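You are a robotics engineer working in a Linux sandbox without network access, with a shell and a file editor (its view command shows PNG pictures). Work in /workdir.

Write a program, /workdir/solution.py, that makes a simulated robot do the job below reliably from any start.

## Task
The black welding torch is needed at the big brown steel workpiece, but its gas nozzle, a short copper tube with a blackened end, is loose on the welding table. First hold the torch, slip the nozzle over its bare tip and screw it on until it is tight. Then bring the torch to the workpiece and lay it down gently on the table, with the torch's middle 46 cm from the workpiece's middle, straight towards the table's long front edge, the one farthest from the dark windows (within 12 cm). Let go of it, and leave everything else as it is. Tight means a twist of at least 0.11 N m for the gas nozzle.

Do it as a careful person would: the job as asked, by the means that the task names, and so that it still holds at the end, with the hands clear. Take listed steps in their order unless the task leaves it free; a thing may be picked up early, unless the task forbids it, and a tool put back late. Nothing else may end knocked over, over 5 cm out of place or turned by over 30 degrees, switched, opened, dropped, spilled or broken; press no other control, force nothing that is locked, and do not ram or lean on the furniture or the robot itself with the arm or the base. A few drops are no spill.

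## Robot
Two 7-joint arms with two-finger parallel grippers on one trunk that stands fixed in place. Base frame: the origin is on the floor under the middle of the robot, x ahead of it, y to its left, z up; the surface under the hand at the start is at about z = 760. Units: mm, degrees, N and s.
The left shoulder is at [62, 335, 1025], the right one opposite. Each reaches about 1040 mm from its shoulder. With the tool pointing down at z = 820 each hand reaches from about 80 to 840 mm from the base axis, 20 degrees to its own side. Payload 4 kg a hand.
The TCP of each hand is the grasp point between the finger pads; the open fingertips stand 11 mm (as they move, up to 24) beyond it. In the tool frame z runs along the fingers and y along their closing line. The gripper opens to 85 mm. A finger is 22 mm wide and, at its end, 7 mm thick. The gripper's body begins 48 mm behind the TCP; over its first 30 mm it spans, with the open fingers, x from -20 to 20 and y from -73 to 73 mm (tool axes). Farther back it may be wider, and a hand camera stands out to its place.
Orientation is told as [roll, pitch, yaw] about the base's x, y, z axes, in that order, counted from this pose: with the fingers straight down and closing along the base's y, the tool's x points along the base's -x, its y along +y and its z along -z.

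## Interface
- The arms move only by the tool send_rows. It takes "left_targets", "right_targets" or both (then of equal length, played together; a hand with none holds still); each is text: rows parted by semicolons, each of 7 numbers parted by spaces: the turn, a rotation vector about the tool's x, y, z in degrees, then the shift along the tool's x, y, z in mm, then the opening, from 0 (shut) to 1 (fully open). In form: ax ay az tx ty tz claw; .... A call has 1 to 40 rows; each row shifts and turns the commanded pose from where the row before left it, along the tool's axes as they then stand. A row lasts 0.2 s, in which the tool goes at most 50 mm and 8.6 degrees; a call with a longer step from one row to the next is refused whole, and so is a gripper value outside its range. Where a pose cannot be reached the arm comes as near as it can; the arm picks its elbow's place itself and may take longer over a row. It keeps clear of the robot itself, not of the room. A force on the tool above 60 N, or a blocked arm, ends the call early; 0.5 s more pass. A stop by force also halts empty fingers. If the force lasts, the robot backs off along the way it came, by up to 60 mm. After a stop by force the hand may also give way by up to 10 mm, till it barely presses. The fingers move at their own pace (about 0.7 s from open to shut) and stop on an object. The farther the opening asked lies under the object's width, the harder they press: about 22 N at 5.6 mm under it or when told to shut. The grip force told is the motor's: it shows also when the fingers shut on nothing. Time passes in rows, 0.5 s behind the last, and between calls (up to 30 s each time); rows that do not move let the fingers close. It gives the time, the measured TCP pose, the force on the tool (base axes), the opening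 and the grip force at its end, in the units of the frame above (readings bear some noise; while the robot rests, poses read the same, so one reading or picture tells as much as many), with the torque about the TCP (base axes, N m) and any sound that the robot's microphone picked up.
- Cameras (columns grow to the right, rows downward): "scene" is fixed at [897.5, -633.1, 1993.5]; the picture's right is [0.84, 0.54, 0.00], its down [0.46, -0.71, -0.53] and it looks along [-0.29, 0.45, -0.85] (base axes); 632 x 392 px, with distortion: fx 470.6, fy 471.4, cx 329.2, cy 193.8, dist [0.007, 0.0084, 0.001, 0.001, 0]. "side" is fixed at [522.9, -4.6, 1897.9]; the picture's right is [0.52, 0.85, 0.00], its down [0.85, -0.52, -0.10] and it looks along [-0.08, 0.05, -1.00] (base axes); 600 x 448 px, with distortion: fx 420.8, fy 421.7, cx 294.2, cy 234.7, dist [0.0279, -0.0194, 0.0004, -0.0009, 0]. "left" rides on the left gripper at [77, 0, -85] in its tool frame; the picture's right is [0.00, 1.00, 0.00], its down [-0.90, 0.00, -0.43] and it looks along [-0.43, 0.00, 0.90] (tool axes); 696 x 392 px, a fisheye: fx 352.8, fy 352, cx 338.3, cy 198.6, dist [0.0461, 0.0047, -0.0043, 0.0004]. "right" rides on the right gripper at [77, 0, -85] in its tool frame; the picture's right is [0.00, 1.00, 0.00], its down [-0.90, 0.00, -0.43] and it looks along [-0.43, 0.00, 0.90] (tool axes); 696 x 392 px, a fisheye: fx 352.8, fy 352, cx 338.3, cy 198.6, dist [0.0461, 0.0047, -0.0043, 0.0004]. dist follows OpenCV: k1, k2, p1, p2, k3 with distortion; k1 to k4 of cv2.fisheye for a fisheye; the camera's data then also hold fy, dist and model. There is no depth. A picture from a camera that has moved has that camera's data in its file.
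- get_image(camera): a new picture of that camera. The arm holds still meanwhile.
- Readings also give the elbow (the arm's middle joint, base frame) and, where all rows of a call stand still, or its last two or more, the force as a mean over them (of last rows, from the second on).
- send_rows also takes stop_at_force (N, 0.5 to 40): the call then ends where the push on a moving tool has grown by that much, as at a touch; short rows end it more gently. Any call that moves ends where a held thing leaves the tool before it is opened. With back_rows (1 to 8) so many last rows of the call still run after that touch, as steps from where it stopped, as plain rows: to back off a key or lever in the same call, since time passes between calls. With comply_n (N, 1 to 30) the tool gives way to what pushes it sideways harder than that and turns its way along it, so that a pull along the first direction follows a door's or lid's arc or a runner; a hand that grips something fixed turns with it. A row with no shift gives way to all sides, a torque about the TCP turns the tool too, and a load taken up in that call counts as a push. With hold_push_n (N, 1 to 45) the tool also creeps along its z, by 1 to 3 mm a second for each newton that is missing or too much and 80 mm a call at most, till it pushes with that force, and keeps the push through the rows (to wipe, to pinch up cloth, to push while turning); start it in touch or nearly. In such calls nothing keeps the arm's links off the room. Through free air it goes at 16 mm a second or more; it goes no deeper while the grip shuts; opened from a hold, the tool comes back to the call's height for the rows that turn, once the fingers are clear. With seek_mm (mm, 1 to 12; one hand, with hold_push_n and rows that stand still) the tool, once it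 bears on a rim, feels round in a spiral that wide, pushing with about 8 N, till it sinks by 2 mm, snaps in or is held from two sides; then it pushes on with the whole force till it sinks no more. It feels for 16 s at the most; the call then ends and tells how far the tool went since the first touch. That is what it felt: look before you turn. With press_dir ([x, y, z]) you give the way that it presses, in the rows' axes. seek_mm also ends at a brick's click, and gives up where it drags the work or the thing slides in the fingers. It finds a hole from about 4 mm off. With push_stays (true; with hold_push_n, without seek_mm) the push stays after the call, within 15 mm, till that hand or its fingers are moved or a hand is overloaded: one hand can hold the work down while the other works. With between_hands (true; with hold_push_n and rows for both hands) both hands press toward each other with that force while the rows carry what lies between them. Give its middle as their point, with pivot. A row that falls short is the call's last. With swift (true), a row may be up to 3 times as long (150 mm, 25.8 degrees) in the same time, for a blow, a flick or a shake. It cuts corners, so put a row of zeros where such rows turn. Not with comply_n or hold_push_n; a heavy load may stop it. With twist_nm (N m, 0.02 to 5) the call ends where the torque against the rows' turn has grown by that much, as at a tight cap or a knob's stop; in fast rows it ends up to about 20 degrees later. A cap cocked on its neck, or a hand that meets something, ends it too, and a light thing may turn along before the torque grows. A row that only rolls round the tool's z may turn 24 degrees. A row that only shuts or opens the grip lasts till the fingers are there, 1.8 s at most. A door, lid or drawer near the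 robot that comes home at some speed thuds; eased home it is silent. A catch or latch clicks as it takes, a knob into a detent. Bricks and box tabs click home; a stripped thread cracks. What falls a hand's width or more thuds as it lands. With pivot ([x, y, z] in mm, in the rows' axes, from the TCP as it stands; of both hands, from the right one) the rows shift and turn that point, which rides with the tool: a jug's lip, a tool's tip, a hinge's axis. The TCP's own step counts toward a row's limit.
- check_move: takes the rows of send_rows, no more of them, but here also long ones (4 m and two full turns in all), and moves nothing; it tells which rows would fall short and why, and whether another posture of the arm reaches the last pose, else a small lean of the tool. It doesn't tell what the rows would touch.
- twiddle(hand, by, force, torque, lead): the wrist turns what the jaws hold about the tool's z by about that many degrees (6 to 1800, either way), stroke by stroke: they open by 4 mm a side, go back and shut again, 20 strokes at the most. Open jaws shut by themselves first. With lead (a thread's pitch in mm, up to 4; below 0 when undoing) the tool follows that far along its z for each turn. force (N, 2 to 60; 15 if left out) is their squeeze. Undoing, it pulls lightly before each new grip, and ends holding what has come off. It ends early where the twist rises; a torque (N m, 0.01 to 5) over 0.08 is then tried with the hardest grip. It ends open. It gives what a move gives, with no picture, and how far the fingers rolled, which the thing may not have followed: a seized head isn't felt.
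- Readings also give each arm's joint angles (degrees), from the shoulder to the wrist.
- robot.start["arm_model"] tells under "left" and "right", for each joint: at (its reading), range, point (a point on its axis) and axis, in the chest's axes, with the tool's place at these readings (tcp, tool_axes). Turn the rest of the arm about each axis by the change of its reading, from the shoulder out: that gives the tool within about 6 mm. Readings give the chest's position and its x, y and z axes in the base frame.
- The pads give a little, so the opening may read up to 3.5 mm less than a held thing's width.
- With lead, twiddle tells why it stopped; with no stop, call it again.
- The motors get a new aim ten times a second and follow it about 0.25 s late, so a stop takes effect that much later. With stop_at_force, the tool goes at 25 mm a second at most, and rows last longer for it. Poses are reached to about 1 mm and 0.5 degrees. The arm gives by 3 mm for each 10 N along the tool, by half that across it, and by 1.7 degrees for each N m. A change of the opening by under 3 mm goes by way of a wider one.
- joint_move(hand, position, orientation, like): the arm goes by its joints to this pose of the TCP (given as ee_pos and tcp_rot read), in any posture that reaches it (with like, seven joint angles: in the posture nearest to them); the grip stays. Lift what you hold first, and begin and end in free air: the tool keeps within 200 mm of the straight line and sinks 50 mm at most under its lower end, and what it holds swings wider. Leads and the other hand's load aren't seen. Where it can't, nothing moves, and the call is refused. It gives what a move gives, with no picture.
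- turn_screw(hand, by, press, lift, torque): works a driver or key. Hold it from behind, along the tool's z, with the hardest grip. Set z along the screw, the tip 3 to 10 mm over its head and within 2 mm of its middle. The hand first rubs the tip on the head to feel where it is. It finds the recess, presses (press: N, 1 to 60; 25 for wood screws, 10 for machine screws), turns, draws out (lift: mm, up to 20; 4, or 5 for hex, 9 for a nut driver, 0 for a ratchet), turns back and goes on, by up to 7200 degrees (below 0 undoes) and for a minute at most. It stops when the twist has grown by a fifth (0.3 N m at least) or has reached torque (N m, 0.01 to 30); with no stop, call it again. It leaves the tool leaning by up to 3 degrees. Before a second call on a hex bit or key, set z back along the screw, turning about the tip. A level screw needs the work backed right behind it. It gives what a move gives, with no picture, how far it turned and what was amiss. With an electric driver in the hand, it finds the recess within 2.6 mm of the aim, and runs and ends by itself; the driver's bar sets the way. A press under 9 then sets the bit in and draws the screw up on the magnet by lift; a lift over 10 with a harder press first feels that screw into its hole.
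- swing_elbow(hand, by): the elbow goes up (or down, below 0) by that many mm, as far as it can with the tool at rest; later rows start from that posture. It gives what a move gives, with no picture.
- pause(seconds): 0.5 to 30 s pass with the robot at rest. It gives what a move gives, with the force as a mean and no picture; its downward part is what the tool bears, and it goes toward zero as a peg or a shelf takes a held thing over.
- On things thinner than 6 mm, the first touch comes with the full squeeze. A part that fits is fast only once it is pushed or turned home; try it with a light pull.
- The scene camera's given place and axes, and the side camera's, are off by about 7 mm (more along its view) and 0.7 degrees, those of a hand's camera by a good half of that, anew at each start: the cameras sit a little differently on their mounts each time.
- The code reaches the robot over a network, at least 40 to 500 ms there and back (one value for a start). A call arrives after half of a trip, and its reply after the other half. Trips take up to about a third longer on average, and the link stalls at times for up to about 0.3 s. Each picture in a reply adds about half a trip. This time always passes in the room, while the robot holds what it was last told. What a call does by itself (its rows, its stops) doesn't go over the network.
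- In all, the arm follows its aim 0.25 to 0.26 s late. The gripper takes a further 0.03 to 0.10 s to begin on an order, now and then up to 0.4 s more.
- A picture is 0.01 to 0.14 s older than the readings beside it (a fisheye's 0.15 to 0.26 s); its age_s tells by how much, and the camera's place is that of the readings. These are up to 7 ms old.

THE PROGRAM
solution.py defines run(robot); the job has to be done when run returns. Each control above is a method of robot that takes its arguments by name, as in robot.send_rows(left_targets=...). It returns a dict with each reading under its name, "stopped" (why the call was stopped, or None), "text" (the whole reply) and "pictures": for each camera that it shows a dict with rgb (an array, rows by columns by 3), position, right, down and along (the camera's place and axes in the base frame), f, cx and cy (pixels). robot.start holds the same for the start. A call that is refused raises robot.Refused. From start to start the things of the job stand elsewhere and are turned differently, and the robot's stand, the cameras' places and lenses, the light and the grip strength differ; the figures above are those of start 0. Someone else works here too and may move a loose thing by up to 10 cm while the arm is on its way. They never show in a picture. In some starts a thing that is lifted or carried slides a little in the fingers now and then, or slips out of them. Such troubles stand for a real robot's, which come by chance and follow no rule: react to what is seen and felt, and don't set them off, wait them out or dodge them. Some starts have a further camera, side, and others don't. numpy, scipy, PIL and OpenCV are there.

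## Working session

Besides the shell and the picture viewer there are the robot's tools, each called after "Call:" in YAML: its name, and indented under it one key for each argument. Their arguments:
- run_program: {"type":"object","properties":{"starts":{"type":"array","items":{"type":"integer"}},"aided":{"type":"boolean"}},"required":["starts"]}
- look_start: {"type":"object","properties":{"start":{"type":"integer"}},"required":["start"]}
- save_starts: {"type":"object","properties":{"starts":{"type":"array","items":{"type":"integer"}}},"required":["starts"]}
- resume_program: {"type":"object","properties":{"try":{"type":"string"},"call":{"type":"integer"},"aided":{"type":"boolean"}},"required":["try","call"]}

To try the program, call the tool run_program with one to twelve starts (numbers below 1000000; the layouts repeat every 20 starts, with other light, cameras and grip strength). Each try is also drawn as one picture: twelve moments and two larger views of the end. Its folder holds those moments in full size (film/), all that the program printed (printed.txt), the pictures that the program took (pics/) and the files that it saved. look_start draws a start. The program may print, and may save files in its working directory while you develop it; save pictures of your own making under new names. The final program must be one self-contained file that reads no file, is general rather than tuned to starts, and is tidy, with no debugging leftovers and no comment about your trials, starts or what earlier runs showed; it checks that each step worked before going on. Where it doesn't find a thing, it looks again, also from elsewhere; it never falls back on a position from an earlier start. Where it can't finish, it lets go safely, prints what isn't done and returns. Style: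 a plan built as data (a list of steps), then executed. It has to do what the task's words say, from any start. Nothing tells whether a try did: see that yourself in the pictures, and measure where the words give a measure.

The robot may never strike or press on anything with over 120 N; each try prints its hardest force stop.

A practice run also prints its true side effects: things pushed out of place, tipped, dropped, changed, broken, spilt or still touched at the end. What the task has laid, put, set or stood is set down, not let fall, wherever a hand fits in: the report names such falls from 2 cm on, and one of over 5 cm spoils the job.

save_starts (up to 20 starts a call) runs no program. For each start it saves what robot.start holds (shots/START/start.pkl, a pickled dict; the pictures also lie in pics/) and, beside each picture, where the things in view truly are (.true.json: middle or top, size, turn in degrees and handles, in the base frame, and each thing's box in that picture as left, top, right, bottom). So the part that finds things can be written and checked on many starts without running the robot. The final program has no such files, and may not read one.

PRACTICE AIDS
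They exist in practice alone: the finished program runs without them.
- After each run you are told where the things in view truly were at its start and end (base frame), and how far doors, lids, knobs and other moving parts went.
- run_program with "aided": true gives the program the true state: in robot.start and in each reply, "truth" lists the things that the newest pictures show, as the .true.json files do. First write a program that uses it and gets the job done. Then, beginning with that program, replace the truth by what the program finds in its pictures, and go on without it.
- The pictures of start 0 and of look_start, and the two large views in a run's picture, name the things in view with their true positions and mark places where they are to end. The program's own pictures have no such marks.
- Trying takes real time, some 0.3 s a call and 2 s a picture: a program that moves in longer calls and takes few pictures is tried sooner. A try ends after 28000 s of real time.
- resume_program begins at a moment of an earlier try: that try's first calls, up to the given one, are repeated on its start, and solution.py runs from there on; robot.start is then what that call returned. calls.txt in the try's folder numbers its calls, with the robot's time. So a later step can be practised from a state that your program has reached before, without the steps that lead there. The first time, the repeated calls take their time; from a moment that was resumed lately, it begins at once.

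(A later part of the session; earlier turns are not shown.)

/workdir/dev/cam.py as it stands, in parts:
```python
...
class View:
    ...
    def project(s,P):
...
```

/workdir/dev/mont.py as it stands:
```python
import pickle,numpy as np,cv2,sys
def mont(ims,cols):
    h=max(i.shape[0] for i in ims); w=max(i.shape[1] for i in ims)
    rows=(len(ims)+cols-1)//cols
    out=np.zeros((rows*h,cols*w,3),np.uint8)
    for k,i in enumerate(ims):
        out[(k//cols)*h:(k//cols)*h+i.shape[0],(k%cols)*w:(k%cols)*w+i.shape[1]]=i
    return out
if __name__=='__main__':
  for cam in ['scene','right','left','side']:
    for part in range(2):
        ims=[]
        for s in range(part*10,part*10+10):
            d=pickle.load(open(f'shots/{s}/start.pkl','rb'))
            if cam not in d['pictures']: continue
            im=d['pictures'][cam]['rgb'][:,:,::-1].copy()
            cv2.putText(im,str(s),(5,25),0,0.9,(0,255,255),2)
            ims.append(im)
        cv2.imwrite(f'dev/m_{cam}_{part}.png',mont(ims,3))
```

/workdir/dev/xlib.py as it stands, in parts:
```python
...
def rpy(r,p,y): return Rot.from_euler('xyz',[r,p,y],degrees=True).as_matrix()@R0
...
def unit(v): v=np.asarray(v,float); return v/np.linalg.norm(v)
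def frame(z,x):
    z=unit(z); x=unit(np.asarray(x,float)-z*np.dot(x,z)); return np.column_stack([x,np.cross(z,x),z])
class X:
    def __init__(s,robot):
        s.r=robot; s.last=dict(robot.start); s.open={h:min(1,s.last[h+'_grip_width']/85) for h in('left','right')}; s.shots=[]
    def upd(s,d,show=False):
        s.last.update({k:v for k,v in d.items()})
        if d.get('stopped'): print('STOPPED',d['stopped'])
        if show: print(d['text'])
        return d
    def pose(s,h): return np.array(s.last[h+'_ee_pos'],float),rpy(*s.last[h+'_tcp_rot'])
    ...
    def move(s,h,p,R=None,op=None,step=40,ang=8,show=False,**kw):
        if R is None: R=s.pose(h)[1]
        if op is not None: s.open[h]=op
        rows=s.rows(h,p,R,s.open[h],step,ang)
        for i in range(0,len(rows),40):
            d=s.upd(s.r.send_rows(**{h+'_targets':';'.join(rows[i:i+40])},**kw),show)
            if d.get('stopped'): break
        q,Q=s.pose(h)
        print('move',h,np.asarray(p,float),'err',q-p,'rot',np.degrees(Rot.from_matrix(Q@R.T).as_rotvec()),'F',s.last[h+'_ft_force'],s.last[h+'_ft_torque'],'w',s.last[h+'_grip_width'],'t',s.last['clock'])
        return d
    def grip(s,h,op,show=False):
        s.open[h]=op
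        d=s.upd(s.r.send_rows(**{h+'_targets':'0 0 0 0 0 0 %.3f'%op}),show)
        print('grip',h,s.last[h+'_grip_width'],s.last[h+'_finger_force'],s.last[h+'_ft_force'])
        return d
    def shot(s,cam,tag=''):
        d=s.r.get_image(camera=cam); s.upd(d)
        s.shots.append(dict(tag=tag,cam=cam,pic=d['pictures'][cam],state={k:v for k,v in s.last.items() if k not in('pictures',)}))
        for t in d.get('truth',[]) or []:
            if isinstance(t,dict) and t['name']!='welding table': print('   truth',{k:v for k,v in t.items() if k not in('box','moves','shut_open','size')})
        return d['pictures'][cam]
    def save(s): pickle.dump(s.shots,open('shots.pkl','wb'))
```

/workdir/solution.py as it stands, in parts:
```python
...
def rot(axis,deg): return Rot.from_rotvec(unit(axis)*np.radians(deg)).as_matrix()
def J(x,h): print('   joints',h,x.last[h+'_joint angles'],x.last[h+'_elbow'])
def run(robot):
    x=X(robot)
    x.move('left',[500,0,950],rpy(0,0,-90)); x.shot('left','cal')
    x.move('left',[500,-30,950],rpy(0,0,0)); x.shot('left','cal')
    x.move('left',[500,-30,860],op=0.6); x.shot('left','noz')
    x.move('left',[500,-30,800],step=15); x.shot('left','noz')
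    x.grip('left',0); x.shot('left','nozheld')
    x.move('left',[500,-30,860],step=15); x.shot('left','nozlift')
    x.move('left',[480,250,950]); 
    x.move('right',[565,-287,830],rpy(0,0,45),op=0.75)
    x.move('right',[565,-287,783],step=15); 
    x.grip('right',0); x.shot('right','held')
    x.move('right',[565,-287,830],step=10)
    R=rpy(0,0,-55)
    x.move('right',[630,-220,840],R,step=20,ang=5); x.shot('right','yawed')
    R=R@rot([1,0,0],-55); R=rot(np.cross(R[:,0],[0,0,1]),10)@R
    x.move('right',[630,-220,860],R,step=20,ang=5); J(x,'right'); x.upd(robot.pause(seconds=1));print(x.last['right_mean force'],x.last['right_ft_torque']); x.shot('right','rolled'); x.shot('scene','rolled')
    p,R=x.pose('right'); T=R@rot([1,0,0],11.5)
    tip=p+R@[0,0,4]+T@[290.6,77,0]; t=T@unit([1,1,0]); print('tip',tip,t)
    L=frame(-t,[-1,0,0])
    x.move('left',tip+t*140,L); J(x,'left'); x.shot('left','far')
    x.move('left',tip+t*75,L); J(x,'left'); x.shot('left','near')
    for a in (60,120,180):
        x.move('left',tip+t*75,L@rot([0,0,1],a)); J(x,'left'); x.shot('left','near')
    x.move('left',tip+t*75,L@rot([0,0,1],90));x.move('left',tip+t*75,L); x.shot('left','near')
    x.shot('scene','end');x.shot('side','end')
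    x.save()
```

View /workdir/dev/a.png

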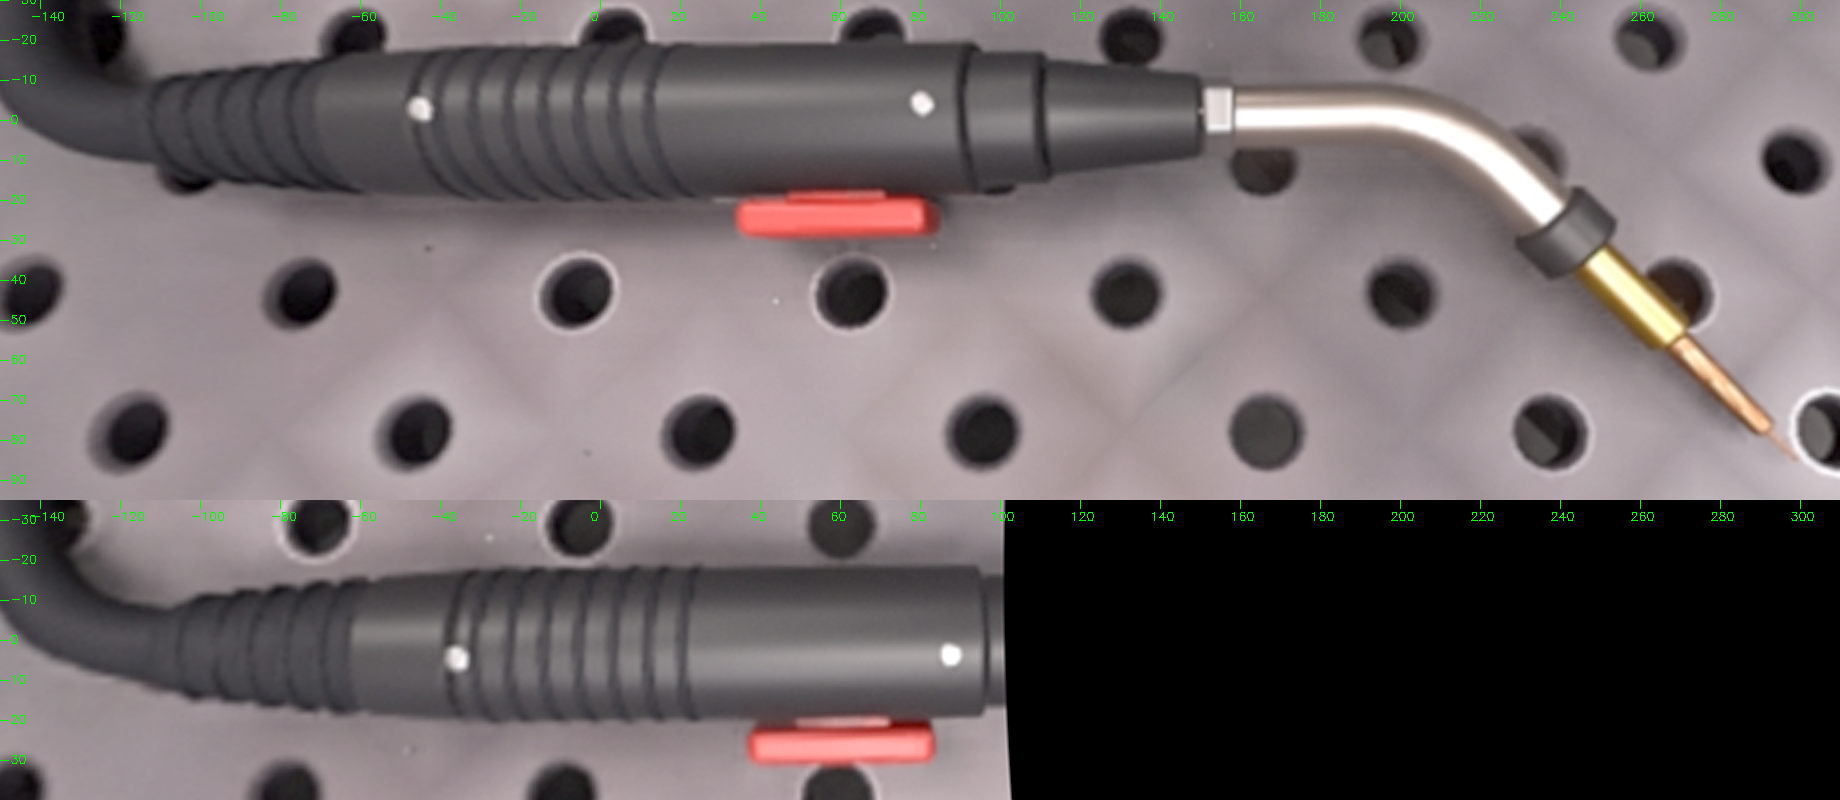

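```bash
cd /workdir; cat >> dev/xlib.py <<'E'
def rot(axis,deg): return Rot.from_rotvec(unit(axis)*np.radians(deg)).as_matrix()
def J(x,h): print('   joints',h,x.last[h+'_joint angles'],x.last[h+'_elbow'])
def ttorch(truth):
    T={t['name']:t for t in truth}
    G=np.array(T['welding torch']['handles'][0]); ey=-unit(T['torch trigger']['axis'])
    ex=unit(np.array(T['welding torch']['centre'])-G-37.5*ey); ey=unit(ey-ex*(ex@ey))
    return G,np.column_stack([ex,ey,np.cross(ex,ey)])
def loads(x,h,tag,cam=None):
    x.upd(x.r.pause(seconds=0.6)); p,R=x.pose(h); F=np.array(x.last[h+'_mean force']); tq=np.array(x.last[h+'_ft_torque'])
    d=x.r.get_image(camera=cam or h); x.upd(d); x.shots.append(dict(tag=tag,cam=cam or h,pic=d['pictures'][cam or h],state={k:v for k,v in x.last.items() if k!='pictures'}))
    try:
        G,T=ttorch(d['truth']); rel=(R.T@(G-p),Rot.from_matrix(R.T@T).as_euler('xyz',degrees=True))
    except Exception as e: rel=repr(e)
    print('LOAD',tag,'F',F,'tq(tool)',R.T@tq,'w',x.last[h+'_grip_width'],'rel',*rel,'J',x.last[h+'_joint angles'])
E
cat > dev/e3.py <<'E'
def run(robot):
    x=X(robot)
    x.move('left',[480,350,1000]); 
    G,T=ttorch(robot.start['truth']); g=G+15*T[:,0]
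    x.move('right',g+[0,0,50],rpy(0,0,45),op=0.75)
    x.move('right',g+[0,0,4],step=15); 
    x.grip('right',0)
    x.move('right',g+[0,0,60],step=10); loads(x,'right','lift60')
    x.move('right',g+[0,0,170],step=15); loads(x,'right','lift170')
    R=rpy(0,0,-10)
    x.move('right',[600,-280,950],R,step=20,ang=5); loads(x,'right','yaw-55')
    R=rpy(0,0,-60)@rot([1,0,0],-50)
    x.move('right',[620,-250,950],R,step=20,ang=5); loads(x,'right','yaw-105 roll50')
    R=rpy(0,0,-60)@rot([1,0,0],-95)
    x.move('right',[620,-250,950],R,step=20,ang=5); loads(x,'right','roll95'); x.shot('scene')
    x.move('right',[620,-250,900],R,step=20,ang=5); loads(x,'right','z900')
    x.move('right',[620,-250,1020],R,step=20,ang=5); loads(x,'right','z1020')
    x.move('right',[620,-250,950],R@rot([0,0,1],20),step=20,ang=5); loads(x,'right','pitch20')
    x.move('right',[620,-150,950],R@rot([0,0,1],40),step=20,ang=5); loads(x,'right','pitch40'); x.shot('scene')
    x.move('right',[620,-250,950],R,step=20,ang=5)
    x.move('right',[620,-150,950],rpy(0,0,-60),step=20,ang=5); loads(x,'right','unroll')
    x.move('right',[600,0,950],rpy(0,0,-70),step=20,ang=5); loads(x,'right','relay')
    x.move('right',[600,0,830],step=20,ang=5); loads(x,'right','low')
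    x.move('right',[600,0,784],step=5,ang=5); loads(x,'right','down')
    x.grip('right',0.8); x.move('right',[600,0,900]); loads(x,'right','released'); x.shot('scene'); x.shot('side')
    x.save()
E
cat dev/xlib.py dev/e3.py > solution.py
```

```text
(no output)
```

Call:
run_program:
  starts: [0]
  aided: true

```text
start 0: the program ran to its end; ended at 77 s after 52 calls; force stops 0; side effects: none; picture: runs/005_start0/film.png
truly, at the start (base frame, mm): welding torch middle [471.0, -327.0, 771.0], turned -90.0 degrees; welding table top [686.0, -72.0, 760.0], turned -90.0 degrees; torch trigger middle [506.0, -313.0, 774.0], slid to -0.0 (shut 0.0, open 4.0); gas nozzle middle [500.0, -30.0, 793.0], turned -90.0 degrees
truly, at the end (base frame, mm): welding torch middle [606.0, 87.0, 771.0], turned 159.0 degrees; welding table top [686.0, -72.0, 760.0], turned -90.0 degrees; torch trigger middle [607.0, 50.0, 774.0], slid to -0.0 (shut 0.0, open 4.0); gas nozzle middle [500.0, -30.0, 793.0], turned -90.0 degrees; tee joint test piece middle [320.0, 470.0, 785.0], turned -90.0 degrees
truly, parts that move: torch trigger slides from 0 (shut) to 4 (open) mm: -0 at the start, -0 to -0 on the way, -0 at the end
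. -150.  950.] err [ 1.1 -1.2 -1. ] rot [ 0.37 -0.25 -0.3 ] F [0.7, -3.1, -10.5] [0.06, -0.08, 0.16] w 37.1 t 55.3
LOAD unroll F [  0.38  -2.72 -10.04] tq(tool) [-0.1  -0.03 -0.13] w 37.1 rel [-15.9   -0.12   6.69] [11.92  1.74  0.81] J [-2.8, 50.4, -48.8, 60.8, 35.5, 82.0, 81.2]
move right [600.   0. 950.] err [-1.   0.2 -2.3] rot [-0.09 -0.03  0.5 ] F [0.2, -2.9, -10.5] [0.11, -0.1, 0.3] w 37.1 t 59.6
LOAD relay F [  0.57  -2.97 -10.18] tq(tool) [-0.11  0.09 -0.27] w 37.1 rel [-16.29   0.19   6.73] [11.18  2.63  1.06] J [17.5, 55.1, -43.0, 46.8, 34.1, 87.3, 63.3]
move right [600.   0. 830.] err [-0.5 -1.8  0.3] rot [-0.25 -0.2   0.1 ] F [0.6, -1.3, -9.3] [-0.07, -0.07, 0.37] w 37.1 t 63.5
LOAD low F [ 0.57 -0.18 -8.65] tq(tool) [-0.08 -0.08 -0.4 ] w 37.1 rel [-16.18  -0.18   7.27] [11.22  3.1   1.43] J [15.5, 61.1, -41.6, 58.2, 38.2, 72.5, 58.4]
move right [600.   0. 784.] err [0.5 2.  0.9] rot [ 0.35 -0.08  0.  ] F [0.6, -1.2, -3.3] [0.08, -0.07, 0.43] w 37.1 t 68.0
LOAD down F [ 0.85 -0.71 -2.46] tq(tool) [-0.13  0.04 -0.36] w 37.1 rel [-16.28   0.85   5.92] [11.89  0.07  0.88] J [15.9, 64.4, -40.0, 59.7, 39.3, 67.5, 57.3]
grip right 69.1 0.0 [-0.5, -0.7, -0.1]
move right [600.   0. 900.] err [-0.2 -0.8 -1.6] rot [0. 0. 0.] F [-0.3, -0.3, 0.8] [0.0, 0.02, 0.0] w 69.1 t 74.2
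LOAD released F [-0.11  0.23 -0.04] tq(tool) [-0.01  0.02  0.03] w 69.1 rel [-15.81   4.25 119.66] [11.7   0.21 -3.14] J [16.6, 57.0, -41.6, 52.6, 35.0, 80.4, 61.2]
   truth {'name': 'welding torch', 'centre': [606.0, 87.0, 771.0], 'yaw': 159.0, 'tilt': 98, 'foot_top_z': [711.0, 831.0], 'handles': [[610.0, -15.0, 779.0]]}
   truth {'name': 'torch trigger', 'centre': [607.0, 50.0, 774.0], 'axis': [-0.89, -0.41, 0.2], 'now': -0.0}
   truth {'name': 'gas nozzle', 'centre': [500.0, -30.0, 793.0], 'yaw': -90.0, 'tilt': 0, 'foot_top_z': [760.0, 826.0]}
   truth {'name': 'tee joint test piece', 'centre': [320.0, 470.0, 785.0], 'yaw': -90.0, 'tilt': 0, 'foot_top_z': [760.0, 810.0]}
   truth {'name': 'welding torch', 'centre': [606.0, 87.0, 771.0], 'yaw': 159.0, 'tilt': 98, 'foot_top_z': [711.0, 831.0], 'handles': [[610.0, -15.0, 779.0]]}
   truth {'name': 'torch trigger', 'centre': [607.0, 50.0, 774.0], 'axis': [-0.89, -0.41, 0.2], 'now': -0.0}
   truth {'name': 'gas nozzle', 'centre': [500.0, -30.0, 793.0], 'yaw': -90.0, 'tilt': 0, 'foot_top_z': [760.0, 826.0]}
   truth {'name': 'tee joint test piece', 'centre': [320.0, 470.0, 785.0], 'yaw': -90.0, 'tilt': 0, 'foot_top_z': [760.0, 810.0]}
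```

```bash
cd /workdir; grep -E "LOAD|STOP" runs/005_start0/printed.txt | cut -c1-230
```

```text
LOAD lift60 F [ 0.26 -0.42 -9.29] tq(tool) [-0.08 -0.05  0.1 ] w 36.9 rel [-14.64  -0.2    4.47] [11.44 -1.59  1.73] J [-32.8, 64.3, -76.3, 91.7, 64.1, 77.1, 172.2]
LOAD lift170 F [-0.41 -1.35 -9.93] tq(tool) [-0.14  0.11  0.24] w 36.9 rel [-14.46   0.47   4.5 ] [11.58 -1.33  1.1 ] J [-33.6, 60.0, -88.8, 83.0, 60.0, 92.8, 175.1]
LOAD yaw-55 F [ 0.09 -1.05 -9.42] tq(tool) [-0.09 -0.02  0.09] w 36.9 rel [-14.73  -0.3    3.68] [11.55 -1.83  1.4 ] J [-26.2, 56.8, -76.8, 72.5, 54.7, 88.8, 128.5]
LOAD yaw-105 roll50 F [ 0.76 -2.82 -9.11] tq(tool) [ 0.09 -0.23 -0.27] w 36.9 rel [-13.77  -0.3    4.31] [11.19 -1.5   1.39] J [-26.6, 27.7, -27.6, 119.2, 65.7, -15.7, 56.7]
LOAD roll95 F [ 0.06 -3.08 -8.66] tq(tool) [ 0.24 -0.21 -0.48] w 37.3 rel [-14.38   0.21   4.02] [12.91 -3.72  1.17] J [-26.2, 62.3, -15.0, 131.1, 48.1, -93.0, 108.5]
LOAD z900 F [-0.44 -0.57 -7.53] tq(tool) [ 0.21  0.06 -0.61] w 37.3 rel [-14.23   0.27   4.29] [12.87 -3.71  0.76] J [-25.3, 71.7, -14.1, 127.1, 51.7, -96.8, 111.4]
LOAD z1020 F [  0.31  -3.82 -10.34] tq(tool) [ 0.21 -0.18 -0.19] w 37.3 rel [-14.46   0.24   2.14] [ 15.45 -10.81   1.35] J [-27.6, 50.2, -18.1, 133.9, 44.8, -87.1, 100.7]
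LOAD pitch20 F [ 0.21 -0.98 -7.5 ] tq(tool) [ 0.27 -0.   -0.72] w 37.5 rel [-14.11   1.02   2.97] [13.01 -6.6  -0.88] J [-29.7, 63.3, -19.3, 130.3, 50.3, -89.3, 91.5]
LOAD pitch40 F [ 0.78 -2.96 -8.12] tq(tool) [ 0.47  0.05 -0.85] w 40.8 rel [-14.45   1.8   -1.64] [ 25.09 -20.89  -5.8 ] J [-20.5, 68.2, -32.1, 131.7, 35.0, -90.0, 83.7]
LOAD unroll F [  0.38  -2.72 -10.04] tq(tool) [-0.1  -0.03 -0.13] w 37.1 rel [-15.9   -0.12   6.69] [11.92  1.74  0.81] J [-2.8, 50.4, -48.8, 60.8, 35.5, 82.0, 81.2]
LOAD relay F [  0.57  -2.97 -10.18] tq(tool) [-0.11  0.09 -0.27] w 37.1 rel [-16.29   0.19   6.73] [11.18  2.63  1.06] J [17.5, 55.1, -43.0, 46.8, 34.1, 87.3, 63.3]
LOAD low F [ 0.57 -0.18 -8.65] tq(tool) [-0.08 -0.08 -0.4 ] w 37.1 rel [-16.18  -0.18   7.27] [11.22  3.1   1.43] J [15.5, 61.1, -41.6, 58.2, 38.2, 72.5, 58.4]
LOAD down F [ 0.85 -0.71 -2.46] tq(tool) [-0.13  0.04 -0.36] w 37.1 rel [-16.28   0.85   5.92] [11.89  0.07  0.88] J [15.9, 64.4, -40.0, 59.7, 39.3, 67.5, 57.3]
LOAD released F [-0.11  0.23 -0.04] tq(tool) [-0.01  0.02  0.03] w 69.1 rel [-15.81   4.25 119.66] [11.7   0.21 -3.14] J [16.6, 57.0, -41.6, 52.6, 35.0, 80.4, 61.2]
```

View /workdir/runs/005_start0/film.png

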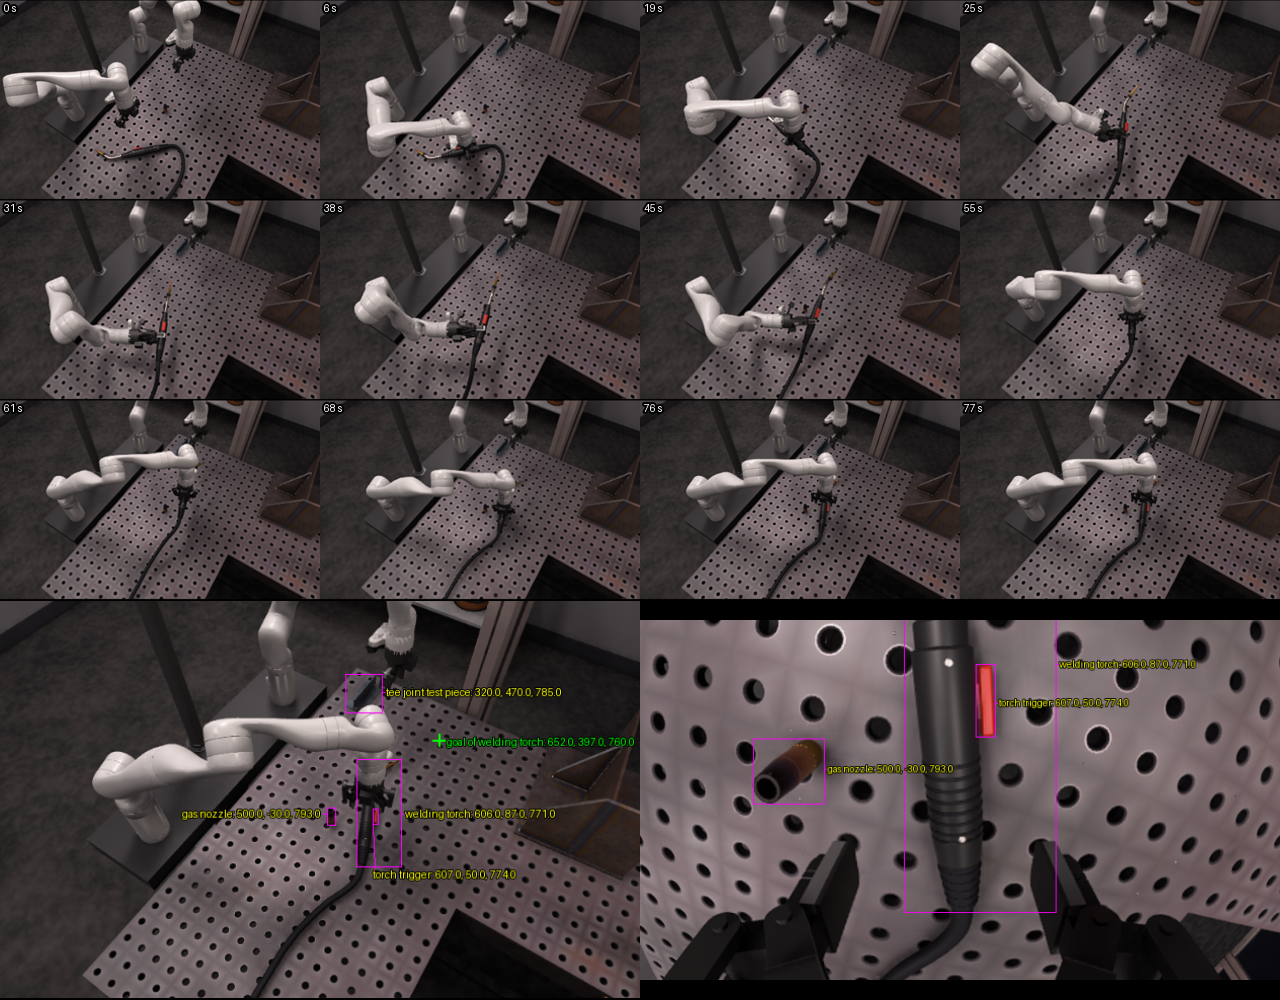

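```bash
cd /workdir; cat > dev/e4.py <<'E'
def run(robot):
    x=X(robot)
    x.move('left',[500,-30,950],rpy(0,0,0)); x.shot('left','cal')
    x.move('left',[500,-30,860],op=0.6)
    def rd(tag): print(tag,x.last['left_ee_pos'],x.last['left_tcp_rot'],x.last['clock'])
    for i in range(3): x.upd(robot.send_rows(left_targets='0 0 0 0 0 0 0.6')); rd('zero')
    for i in range(2): x.upd(robot.pause(seconds=0.5)); rd('pause')
    for i in range(6): x.upd(robot.send_rows(left_targets='0 0 0 0.5 0 0 0.6')); rd('x+0.5')
    for i in range(6): x.upd(robot.send_rows(left_targets='0 0 0 -0.5 0 0 0.6')); rd('x-0.5')
    for i in range(3): x.upd(robot.send_rows(left_targets='0 0 0 0 0 10 0.6')); rd('z+10')
    for i in range(3): x.upd(robot.send_rows(left_targets='0 0 0 0 0 -10 0.6')); rd('z-10')
    x.move('left',[500,-30,802],step=15); x.shot('left','noz'); x.upd(robot.pause(seconds=1)); x.shot('left','noz')
    x.grip('left',0); x.shot('left','nozheld')
    x.move('left',[500,-30,860],step=15)
    x.move('left',[480,250,950]); 
    G,T=ttorch(robot.start['truth']); g=G+15*T[:,0]
    x.move('right',g+[0,0,50],rpy(0,0,45),op=0.75)
    x.move('right',g+[0,0,4],step=15); 
    x.grip('right',0)
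    x.move('right',g+[0,0,170],step=15)
    R=rpy(0,0,-45)@rot([1,0,0],-20)
    x.move('right',[610,-268,950],R,step=20,ang=5); loads(x,'right','present')
    p,R=x.pose('right'); T=R@rot([1,0,0],11.5)
    tip=p+R@[0,0,4]+T@[275.6,77,0]; t=T@unit([1,1,0]); print('tip',tip,t)
    L=frame(-t,[-1,0,0])
    x.move('left',tip+t*140,L); J(x,'left'); x.shot('left','far')
    for a in (-90,-180):
        x.move('left',tip+t*140,L@rot([0,0,1],a)); J(x,'left'); x.shot('left','far')
    for a in (-180,-90,0):
        x.move('left',tip+t*85,L@rot([0,0,1],a)); J(x,'left'); x.shot('left','near')
    loads(x,'right','present')
    x.shot('scene','end')
    x.save()
E
cat dev/xlib.py dev/e4.py > solution.py
```

```text
(no output)
```

Call:
run_program:
  starts: [0]
  aided: true

```text
start 0: the program ran to its end; ended at 74 s after 56 calls; force stops 0; side effects: torch is still touched; torch/cap is still touched; picture: runs/006_start0/film.png
truly, at the start (base frame, mm): welding torch middle [471.0, -327.0, 771.0], turned -90.0 degrees; welding table top [686.0, -72.0, 760.0], turned -90.0 degrees; torch trigger middle [506.0, -313.0, 774.0], slid to -0.0 (shut 0.0, open 4.0); gas nozzle middle [500.0, -30.0, 793.0], turned -90.0 degrees
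truly, at the end (base frame, mm): welding torch middle [580.0, -180.0, 949.0], turned -180.0 degrees; welding table top [686.0, -72.0, 760.0], turned -90.0 degrees; gas nozzle middle [466.0, 57.0, 960.0], turned -89.0 degrees; torch trigger middle [594.0, -215.0, 948.0], slid to -0.0 (shut 0.0, open 4.0)
truly, parts that move: torch trigger slides from 0 (shut) to 4 (open) mm: -0 at the start, -0 to -0 on the way, -0 at the end
e', 'centre': [320.0, 470.0, 785.0], 'yaw': -90.0, 'tilt': 0, 'foot_top_z': [760.0, 810.0]}
move left [466.23  65.81 962.3 ] err [-1.63  0.59 -0.5 ] rot [-0.2   0.08  0.04] F [-0.5, -0.1, -1.0] [-0.02, -0.03, -0.01] w 22.5 t 63.7
   joints left [-43.8, 72.0, -60.2, 114.0, -50.8, 37.2, 53.6] [343.1, 610.7, 1158.6]
   truth {'name': 'welding torch', 'centre': [580.0, -180.0, 949.0], 'yaw': -180.0, 'tilt': 85, 'foot_top_z': [900.0, 998.0], 'handles': [[620.0, -275.0, 946.0]]}
   truth {'name': 'gas nozzle', 'centre': [465.0, 58.0, 961.0], 'yaw': 90.0, 'tilt': 85, 'foot_top_z': [947.0, 976.0]}
   truth {'name': 'torch trigger', 'centre': [594.0, -215.0, 948.0], 'axis': [-0.69, -0.71, -0.15], 'now': -0.0}
move left [466.23  65.81 962.3 ] err [ 1.57 -0.41  0.7 ] rot [-0.1   0.06 -0.26] F [0.7, -0.2, 0.0] [0.02, 0.02, -0.01] w 22.5 t 67.5
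   joints left [-48.3, 85.8, -76.5, 112.9, -15.6, 26.2, 111.3] [328.7, 652.6, 1061.2]
   truth {'name': 'welding torch', 'centre': [580.0, -180.0, 949.0], 'yaw': -180.0, 'tilt': 85, 'foot_top_z': [900.0, 998.0], 'handles': [[620.0, -275.0, 946.0]]}
   truth {'name': 'gas nozzle', 'centre': [468.0, 57.0, 962.0], 'yaw': 1.0, 'tilt': 85, 'foot_top_z': [947.0, 977.0]}
   truth {'name': 'torch trigger', 'centre': [594.0, -215.0, 948.0], 'axis': [-0.69, -0.71, -0.15], 'now': -0.0}
move left [466.23  65.81 962.3 ] err [ 0.27  0.39 -0.8 ] rot [ 0.3  -0.01  0.34] F [0.2, 0.2, -0.6] [0.04, -0.01, -0.03] w 22.5 t 71.0
   joints left [-49.6, 99.9, -91.1, 113.7, 31.4, 27.2, 157.5] [322.1, 656.3, 956.4]
   truth {'name': 'welding torch', 'centre': [580.0, -180.0, 949.0], 'yaw': -180.0, 'tilt': 85, 'foot_top_z': [900.0, 998.0], 'handles': [[620.0, -275.0, 946.0]]}
   truth {'name': 'gas nozzle', 'centre': [466.0, 57.0, 960.0], 'yaw': -89.0, 'tilt': 84, 'foot_top_z': [946.0, 975.0]}
   truth {'name': 'torch trigger', 'centre': [594.0, -215.0, 948.0], 'axis': [-0.69, -0.71, -0.15], 'now': -0.0}
LOAD present F [ 0.69 -2.28 -9.35] tq(tool) [ 0.02 -0.14 -0.08] w 36.6 rel [-12.55   0.2    4.49] [11.35 -1.37  1.2 ] J [-40.3, 52.2, -77.8, 89.6, 50.8, 60.6, 94.1]
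   truth {'name': 'welding torch', 'centre': [580.0, -180.0, 949.0], 'yaw': -180.0, 'tilt': 85, 'foot_top_z': [900.0, 998.0], 'handles': [[620.0, -275.0, 946.0]]}
   truth {'name': 'gas nozzle', 'centre': [466.0, 57.0, 960.0], 'yaw': -89.0, 'tilt': 84, 'foot_top_z': [946.0, 975.0]}
   truth {'name': 'torch trigger', 'centre': [594.0, -215.0, 948.0], 'axis': [-0.69, -0.71, -0.15], 'now': -0.0}
```

```bash
cd /workdir; grep -v truth runs/006_start0/printed.txt | cut -c1-200; python3 - <<'E'
import pickle,cv2,sys
sys.path.insert(0,'dev')
from mont import mont
S=pickle.load(open('runs/006_start0/shots.pkl','rb'))
print(S[1]['pic']['position'],S[2]['pic']['position'],S[3]['pic']['position'])
cv2.imwrite('dev/a.png',mont([s['pic']['rgb'][:,:,::-1] for s in S[5:11]],3))
E
```

```text
move left [500. -30. 950.] err [-1.9  0.8  1.7] rot [ 0.1 -0.1  0. ] F [-0.1, 0.5, 1.8] [-0.01, 0.04, 0.0] w 85.0 t 1.8
move left [500. -30. 860.] err [ 1.4 -1.8  0.2] rot [-0.1  0.1 -0. ] F [0.2, 0.8, -0.2] [-0.01, 0.01, 0.01] w 51.2 t 3.6
zero [501.4, -31.5, 860.4] [0.0, 0.0, 0.0] 4.5
zero [501.4, -31.5, 860.3] [0.0, 0.0, 0.0] 5.5
zero [501.4, -31.5, 860.3] [0.0, 0.0, 0.0] 6.5
pause [501.4, -31.5, 860.3] [0.0, 0.0, 0.0] 7.8
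pause [501.4, -31.5, 860.3] [0.0, 0.0, 0.0] 9.1
x+0.5 [501.2, -31.7, 859.2] [0.0, 0.0, 0.0] 10.1
x+0.5 [500.8, -30.8, 859.3] [0.0, 0.0, 0.0] 11.0
x+0.5 [500.6, -30.6, 858.4] [0.0, 0.0, 0.0] 12.0
x+0.5 [499.6, -30.2, 858.0] [0.0, 0.0, 0.0] 13.0
x+0.5 [500.0, -30.4, 857.9] [0.0, 0.0, 0.0] 14.0
x+0.5 [499.0, -31.3, 859.1] [0.0, 0.0, 0.0] 15.0
x-0.5 [499.0, -31.2, 858.8] [0.0, 0.0, 0.0] 16.0
x-0.5 [500.2, -30.3, 859.3] [0.0, 0.0, 0.0] 17.0
x-0.5 [500.1, -30.4, 859.1] [0.0, 0.0, 0.0] 18.0
x-0.5 [501.0, -29.8, 859.1] [0.0, 0.0, 0.0] 19.0
x-0.5 [501.4, -30.7, 858.8] [0.0, 0.0, 0.0] 19.9
x-0.5 [501.5, -30.6, 858.9] [0.0, 0.0, 0.0] 20.9
z+10 [502.3, -30.7, 848.8] [0.0, 0.0, 0.0] 21.9
z+10 [502.6, -30.7, 838.5] [0.0, 0.0, 0.0] 22.9
z+10 [501.6, -32.1, 829.1] [0.0, 0.0, 0.0] 23.9
z-10 [502.2, -30.4, 839.0] [0.0, 0.0, 0.0] 24.9
z-10 [501.7, -30.7, 849.3] [0.0, 0.0, 0.0] 25.9
z-10 [501.6, -30.8, 858.7] [0.0, 0.0, 0.0] 26.9
move left [500. -30. 802.] err [ 0.1 -0.1 -0.8] rot [0.1 0.  0. ] F [-0.3, 0.1, -0.6] [-0.01, 0.0, 0.03] w 51.2 t 28.4
grip left 22.5 21.5 [0.3, -0.5, -0.4]
move left [500. -30. 860.] err [-1.   0.1  1.7] rot [0. 0. 0.] F [0.5, 0.1, -0.7] [0.0, -0.01, -0.03] w 22.5 t 34.4
move left [480. 250. 950.] err [-0.5  0.5  0.8] rot [-0.1  0.   0. ] F [-0.1, 0.1, -0.6] [-0.01, 0.0, -0.03] w 22.5 t 36.8
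move right [ 554.23 -297.44  828.92] err [-3.03  1.94  0.98] rot [-0.14  0.42  0.2 ] F [-0.3, -0.2, -0.8] [-0.03, -0.01, 0.01] w 64.1 t 38.8
move right [ 554.23 -297.44  782.92] err [ 2.77  0.34 -0.72] rot [ 0.28 -0.42 -0.2 ] F [-0.2, 0.0, -0.3] [0.02, 0.05, 0.0] w 64.1 t 40.4
grip right 37.3 21.6 [-2.4, 1.5, 0.0]
move right [ 554.23 -297.44  948.92] err [ 0.87 -2.26 -1.62] rot [ 0.07  0.35 -0.4 ] F [-0.4, -1.1, -9.5] [0.05, 0.15, -0.18] w 36.6 t 45.4
move right [ 610. -268.  950.] err [-0.4  0.3 -0.2] rot [-0.7  -0.57  0.5 ] F [0.1, -2.3, -9.2] [-0.15, -0.14, 0.07] w 36.6 t 50.0
LOAD present F [ 0.28 -2.16 -9.37] tq(tool) [ 0.02 -0.13 -0.07] w 36.6 rel [-12.62   0.17   4.38] [11.35 -1.37  1.2 ] J [-40.3, 52.3, -77.8, 89.6, 50.9, 60.6, 94.1]
tip [467.51 -18.79 954.15] [-0.02  1.    0.1 ]
move left [465.41 120.55 967.58] err [ 1.19  0.25 -1.08] rot [-0.1   0.18 -0.06] F [0.0, 0.3, -0.1] [0.02, -0.02, 0.0] w 22.5 t 54.8
   joints left [-56.5, 94.3, -86.2, 111.5, 12.2, 34.1, 175.4] [282.1, 688.8, 1000.8]
move left [465.41 120.55 967.58] err [ 1.09 -0.75 -2.08] rot [ 0.29 -0.27 -0.07] F [-0.2, -0.2, -1.0] [-0.02, 0.0, -0.01] w 22.5 t 58.4
   joints left [-55.3, 84.0, -75.4, 111.7, -13.6, 34.3, 110.1] [288.9, 678.7, 1076.3]
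move left [465.41 120.55 967.58] err [-0.81  0.65  0.92] rot [-0.2   0.08  0.14] F [0.2, 0.0, -1.1] [0.02, -0.02, 0.02] w 22.5 t 62.1
   joints left [-49.5, 68.6, -57.0, 112.3, -45.7, 46.1, 49.4] [307.3, 630.8, 1181.2]
move left [466.23  65.81 962.3 ] err [-1.63  0.59 -0.5 ] rot [-0.2   0.08  0.04] F [-0.5, -0.1, -1.0] [-0.02, -0.03, -0.01] w 22.5 t 63.7
   joints left [-43.8, 72.0, -60.2, 114.0, -50.8, 37.2, 53.6] [343.1, 610.7, 1158.6]
move left [466.23  65.81 962.3 ] err [ 1.57 -0.41  0.7 ] rot [-0.1   0.06 -0.26] F [0.7, -0.2, 0.0] [0.02, 0.02, -0.01] w 22.5 t 67.5
   joints left [-48.3, 85.8, -76.5, 112.9, -15.6, 26.2, 111.3] [328.7, 652.6, 1061.2]
move left [466.23  65.81 962.3 ] err [ 0.27  0.39 -0.8 ] rot [ 0.3  -0.01  0.34] F [0.2, 0.2, -0.6] [0.04, -0.01, -0.03] w 22.5 t 71.0
   joints left [-49.6, 99.9, -91.1, 113.7, 31.4, 27.2, 157.5] [322.1, 656.3, 956.4]
LOAD present F [ 0.69 -2.28 -9.35] tq(tool) [ 0.02 -0.14 -0.08] w 36.6 rel [-12.55   0.2    4.49] [11.35 -1.37  1.2 ] J [-40.3, 52.2, -77.8, 89.6, 50.8, 60.6, 94.1]
[424.3 -30.5 885.6] [424.3 -30.5 885.8] [424.2 -30.5 885.8]
```

View /workdir/dev/a.png

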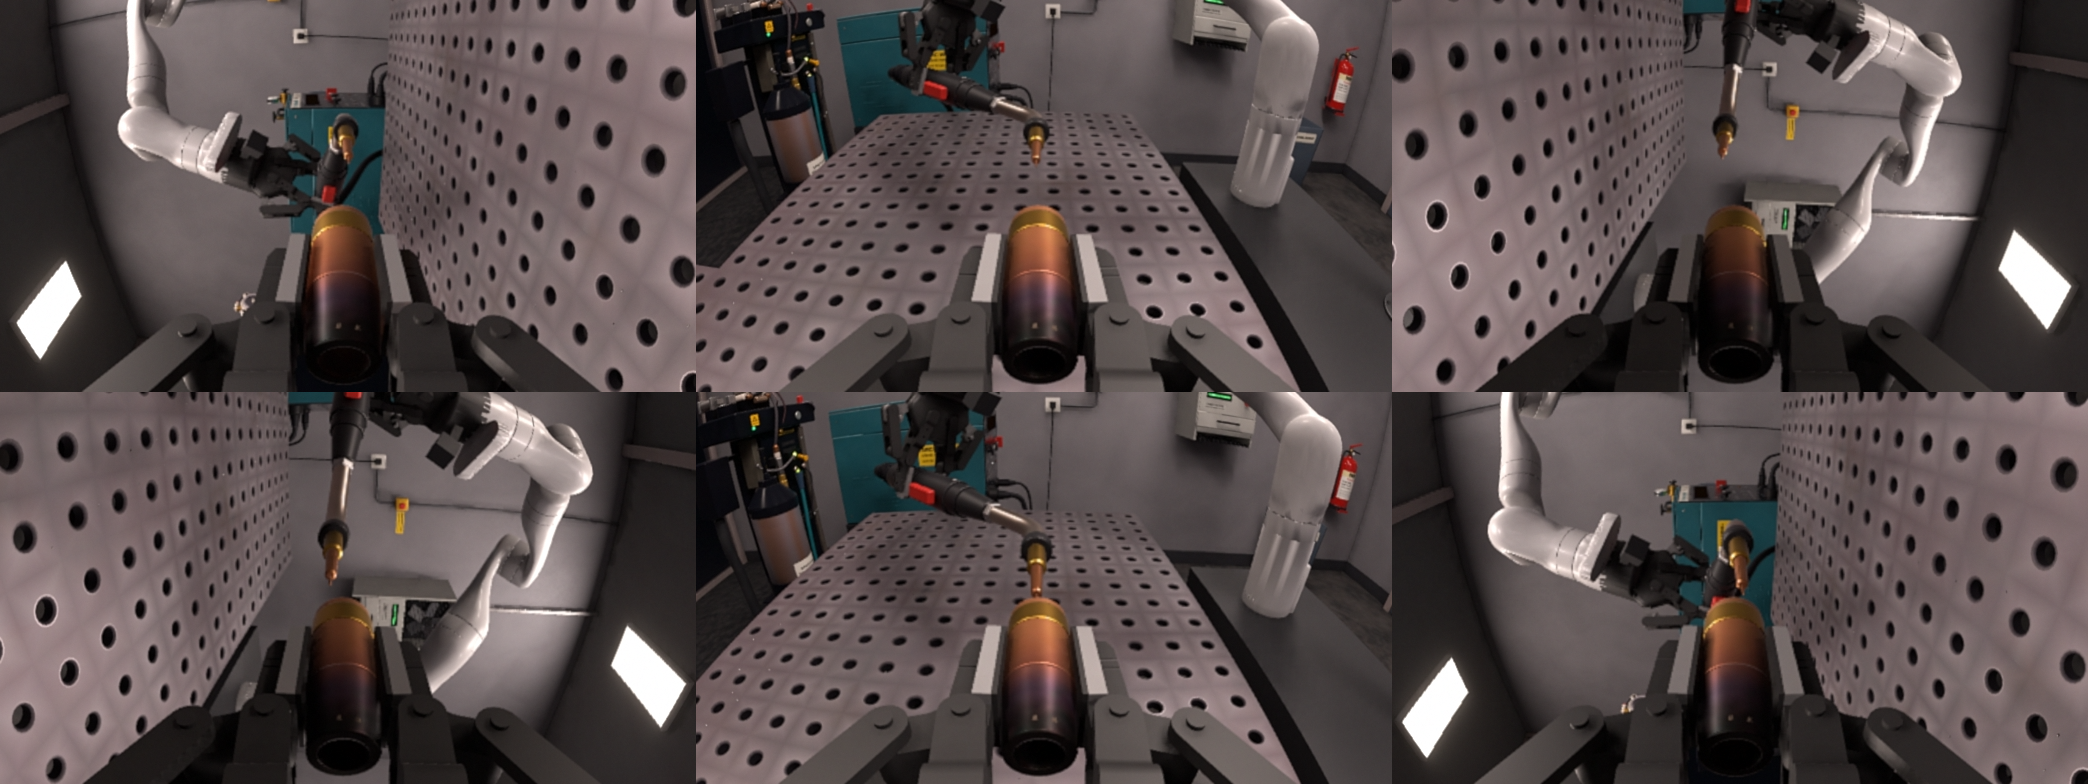

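```bash
cd /workdir; cat > dev/c4.py <<'E'
import sys;sys.path.insert(0,'dev')
from cam import *
from mont import mont
import pickle,json
ims=[]
for s in range(20):
    d=pickle.load(open(f'shots/{s}/start.pkl','rb'))
    T={t['name']:t for t in json.load(open(f'shots/{s}/pics/000_right.true.json'))['things']}
    v=View(d['pictures']['right']); im=v.rgb.astype(float)
    w=np.median(im[:250].reshape(-1,3),0)
    G=np.array(T['welding torch']['handles'][0]); N=np.array(T['gas nozzle']['centre'])
    def crop(P,r=30):
        u=v.project(P); c=cv2.getRectSubPix(v.rgb,(2*r,2*r),tuple(map(float,u))); c=np.clip(c/w*130,0,255).astype(np.uint8); return cv2.resize(c,(180,180),interpolation=cv2.INTER_CUBIC)
    c=np.hstack([crop(G+[-220,-151,-10]),crop(N)]); cv2.putText(c,str(s),(2,15),0,0.5,(0,255,0))
    ims.append(c); print(s,w,np.median(d['pictures']['left']['rgb'][:250].reshape(-1,3),0),np.median(d['pictures']['scene']['rgb'].reshape(-1,3),0),d['pictures']['left']['rgb'].shape,d['pictures']['left']['f'],d['pictures']['left']['model'],d['pictures']['scene']['model'])
cv2.imwrite('dev/a.png',mont(ims,5)[:,:,::-1])
E
python3 dev/c4.py
```

```text
0 [123. 110. 115.] [121. 103. 104.] [56. 51. 51.] (392, 696, 3) 352.8 fisheye radial
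1 [126. 108. 107.] [120. 105. 108.] [87. 70. 67.] (392, 696, 3) 352.8 fisheye radial
2 [147. 124. 123.] [160. 140. 142.] [63. 56. 56.] (392, 696, 3) 352.8 fisheye radial
3 [127. 114. 121.] [143. 124. 128.] [66. 59. 64.] (392, 696, 3) 352.8 fisheye radial
4 [119. 101. 102.] [164. 139. 142.] [80. 71. 72.] (392, 696, 3) 352.8 fisheye radial
5 [109.  92.  92.] [121. 104. 105.] [80. 69. 69.] (392, 696, 3) 352.8 fisheye radial
6 [141. 120. 119.] [111. 105. 112.] [71. 62. 61.] (392, 696, 3) 352.8 fisheye radial
7 [122. 106. 105.] [128. 109. 109.] [74. 61. 59.] (392, 696, 3) 352.8 fisheye radial
8 [104. 107. 123.] [108. 102. 110.] [70. 63. 67.] (392, 696, 3) 352.8 fisheye radial
9 [106.  93.  94.] [123. 111. 116.] [86. 77. 78.] (392, 696, 3) 352.8 fisheye radial
10 [115. 101. 103.] [120. 107. 112.] [72. 62. 63.] (392, 696, 3) 352.8 fisheye radial
11 [110.  96.  97.] [117. 100. 100.] [69. 60. 60.] (392, 696, 3) 352.8 fisheye radial
12 [121. 110. 113.] [119.  97.  92.] [83. 73. 75.] (392, 696, 3) 352.8 fisheye radial
13 [115. 100. 101.] [127. 110. 111.] [73. 66. 67.] (392, 696, 3) 352.8 fisheye radial
14 [119. 105. 105.] [127. 111. 113.] [85. 71. 69.] (392, 696, 3) 352.8 fisheye radial
15 [107.  83.  80.] [102.  89.  90.] [70. 59. 59.] (392, 696, 3) 352.8 fisheye radial
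16 [110.  96.  97.] [103.  90.  94.] [70. 62. 63.] (392, 696, 3) 352.8 fisheye radial
17 [115. 101. 104.] [127. 110. 111.] [72. 66. 69.] (392, 696, 3) 352.8 fisheye radial
18 [103.  89.  90.] [113.  99.  96.] [65. 56. 56.] (392, 696, 3) 352.8 fisheye radial
19 [113.  96.  96.] [98. 81. 82.] [94. 80. 80.] (392, 696, 3) 352.8 fisheye radial
```

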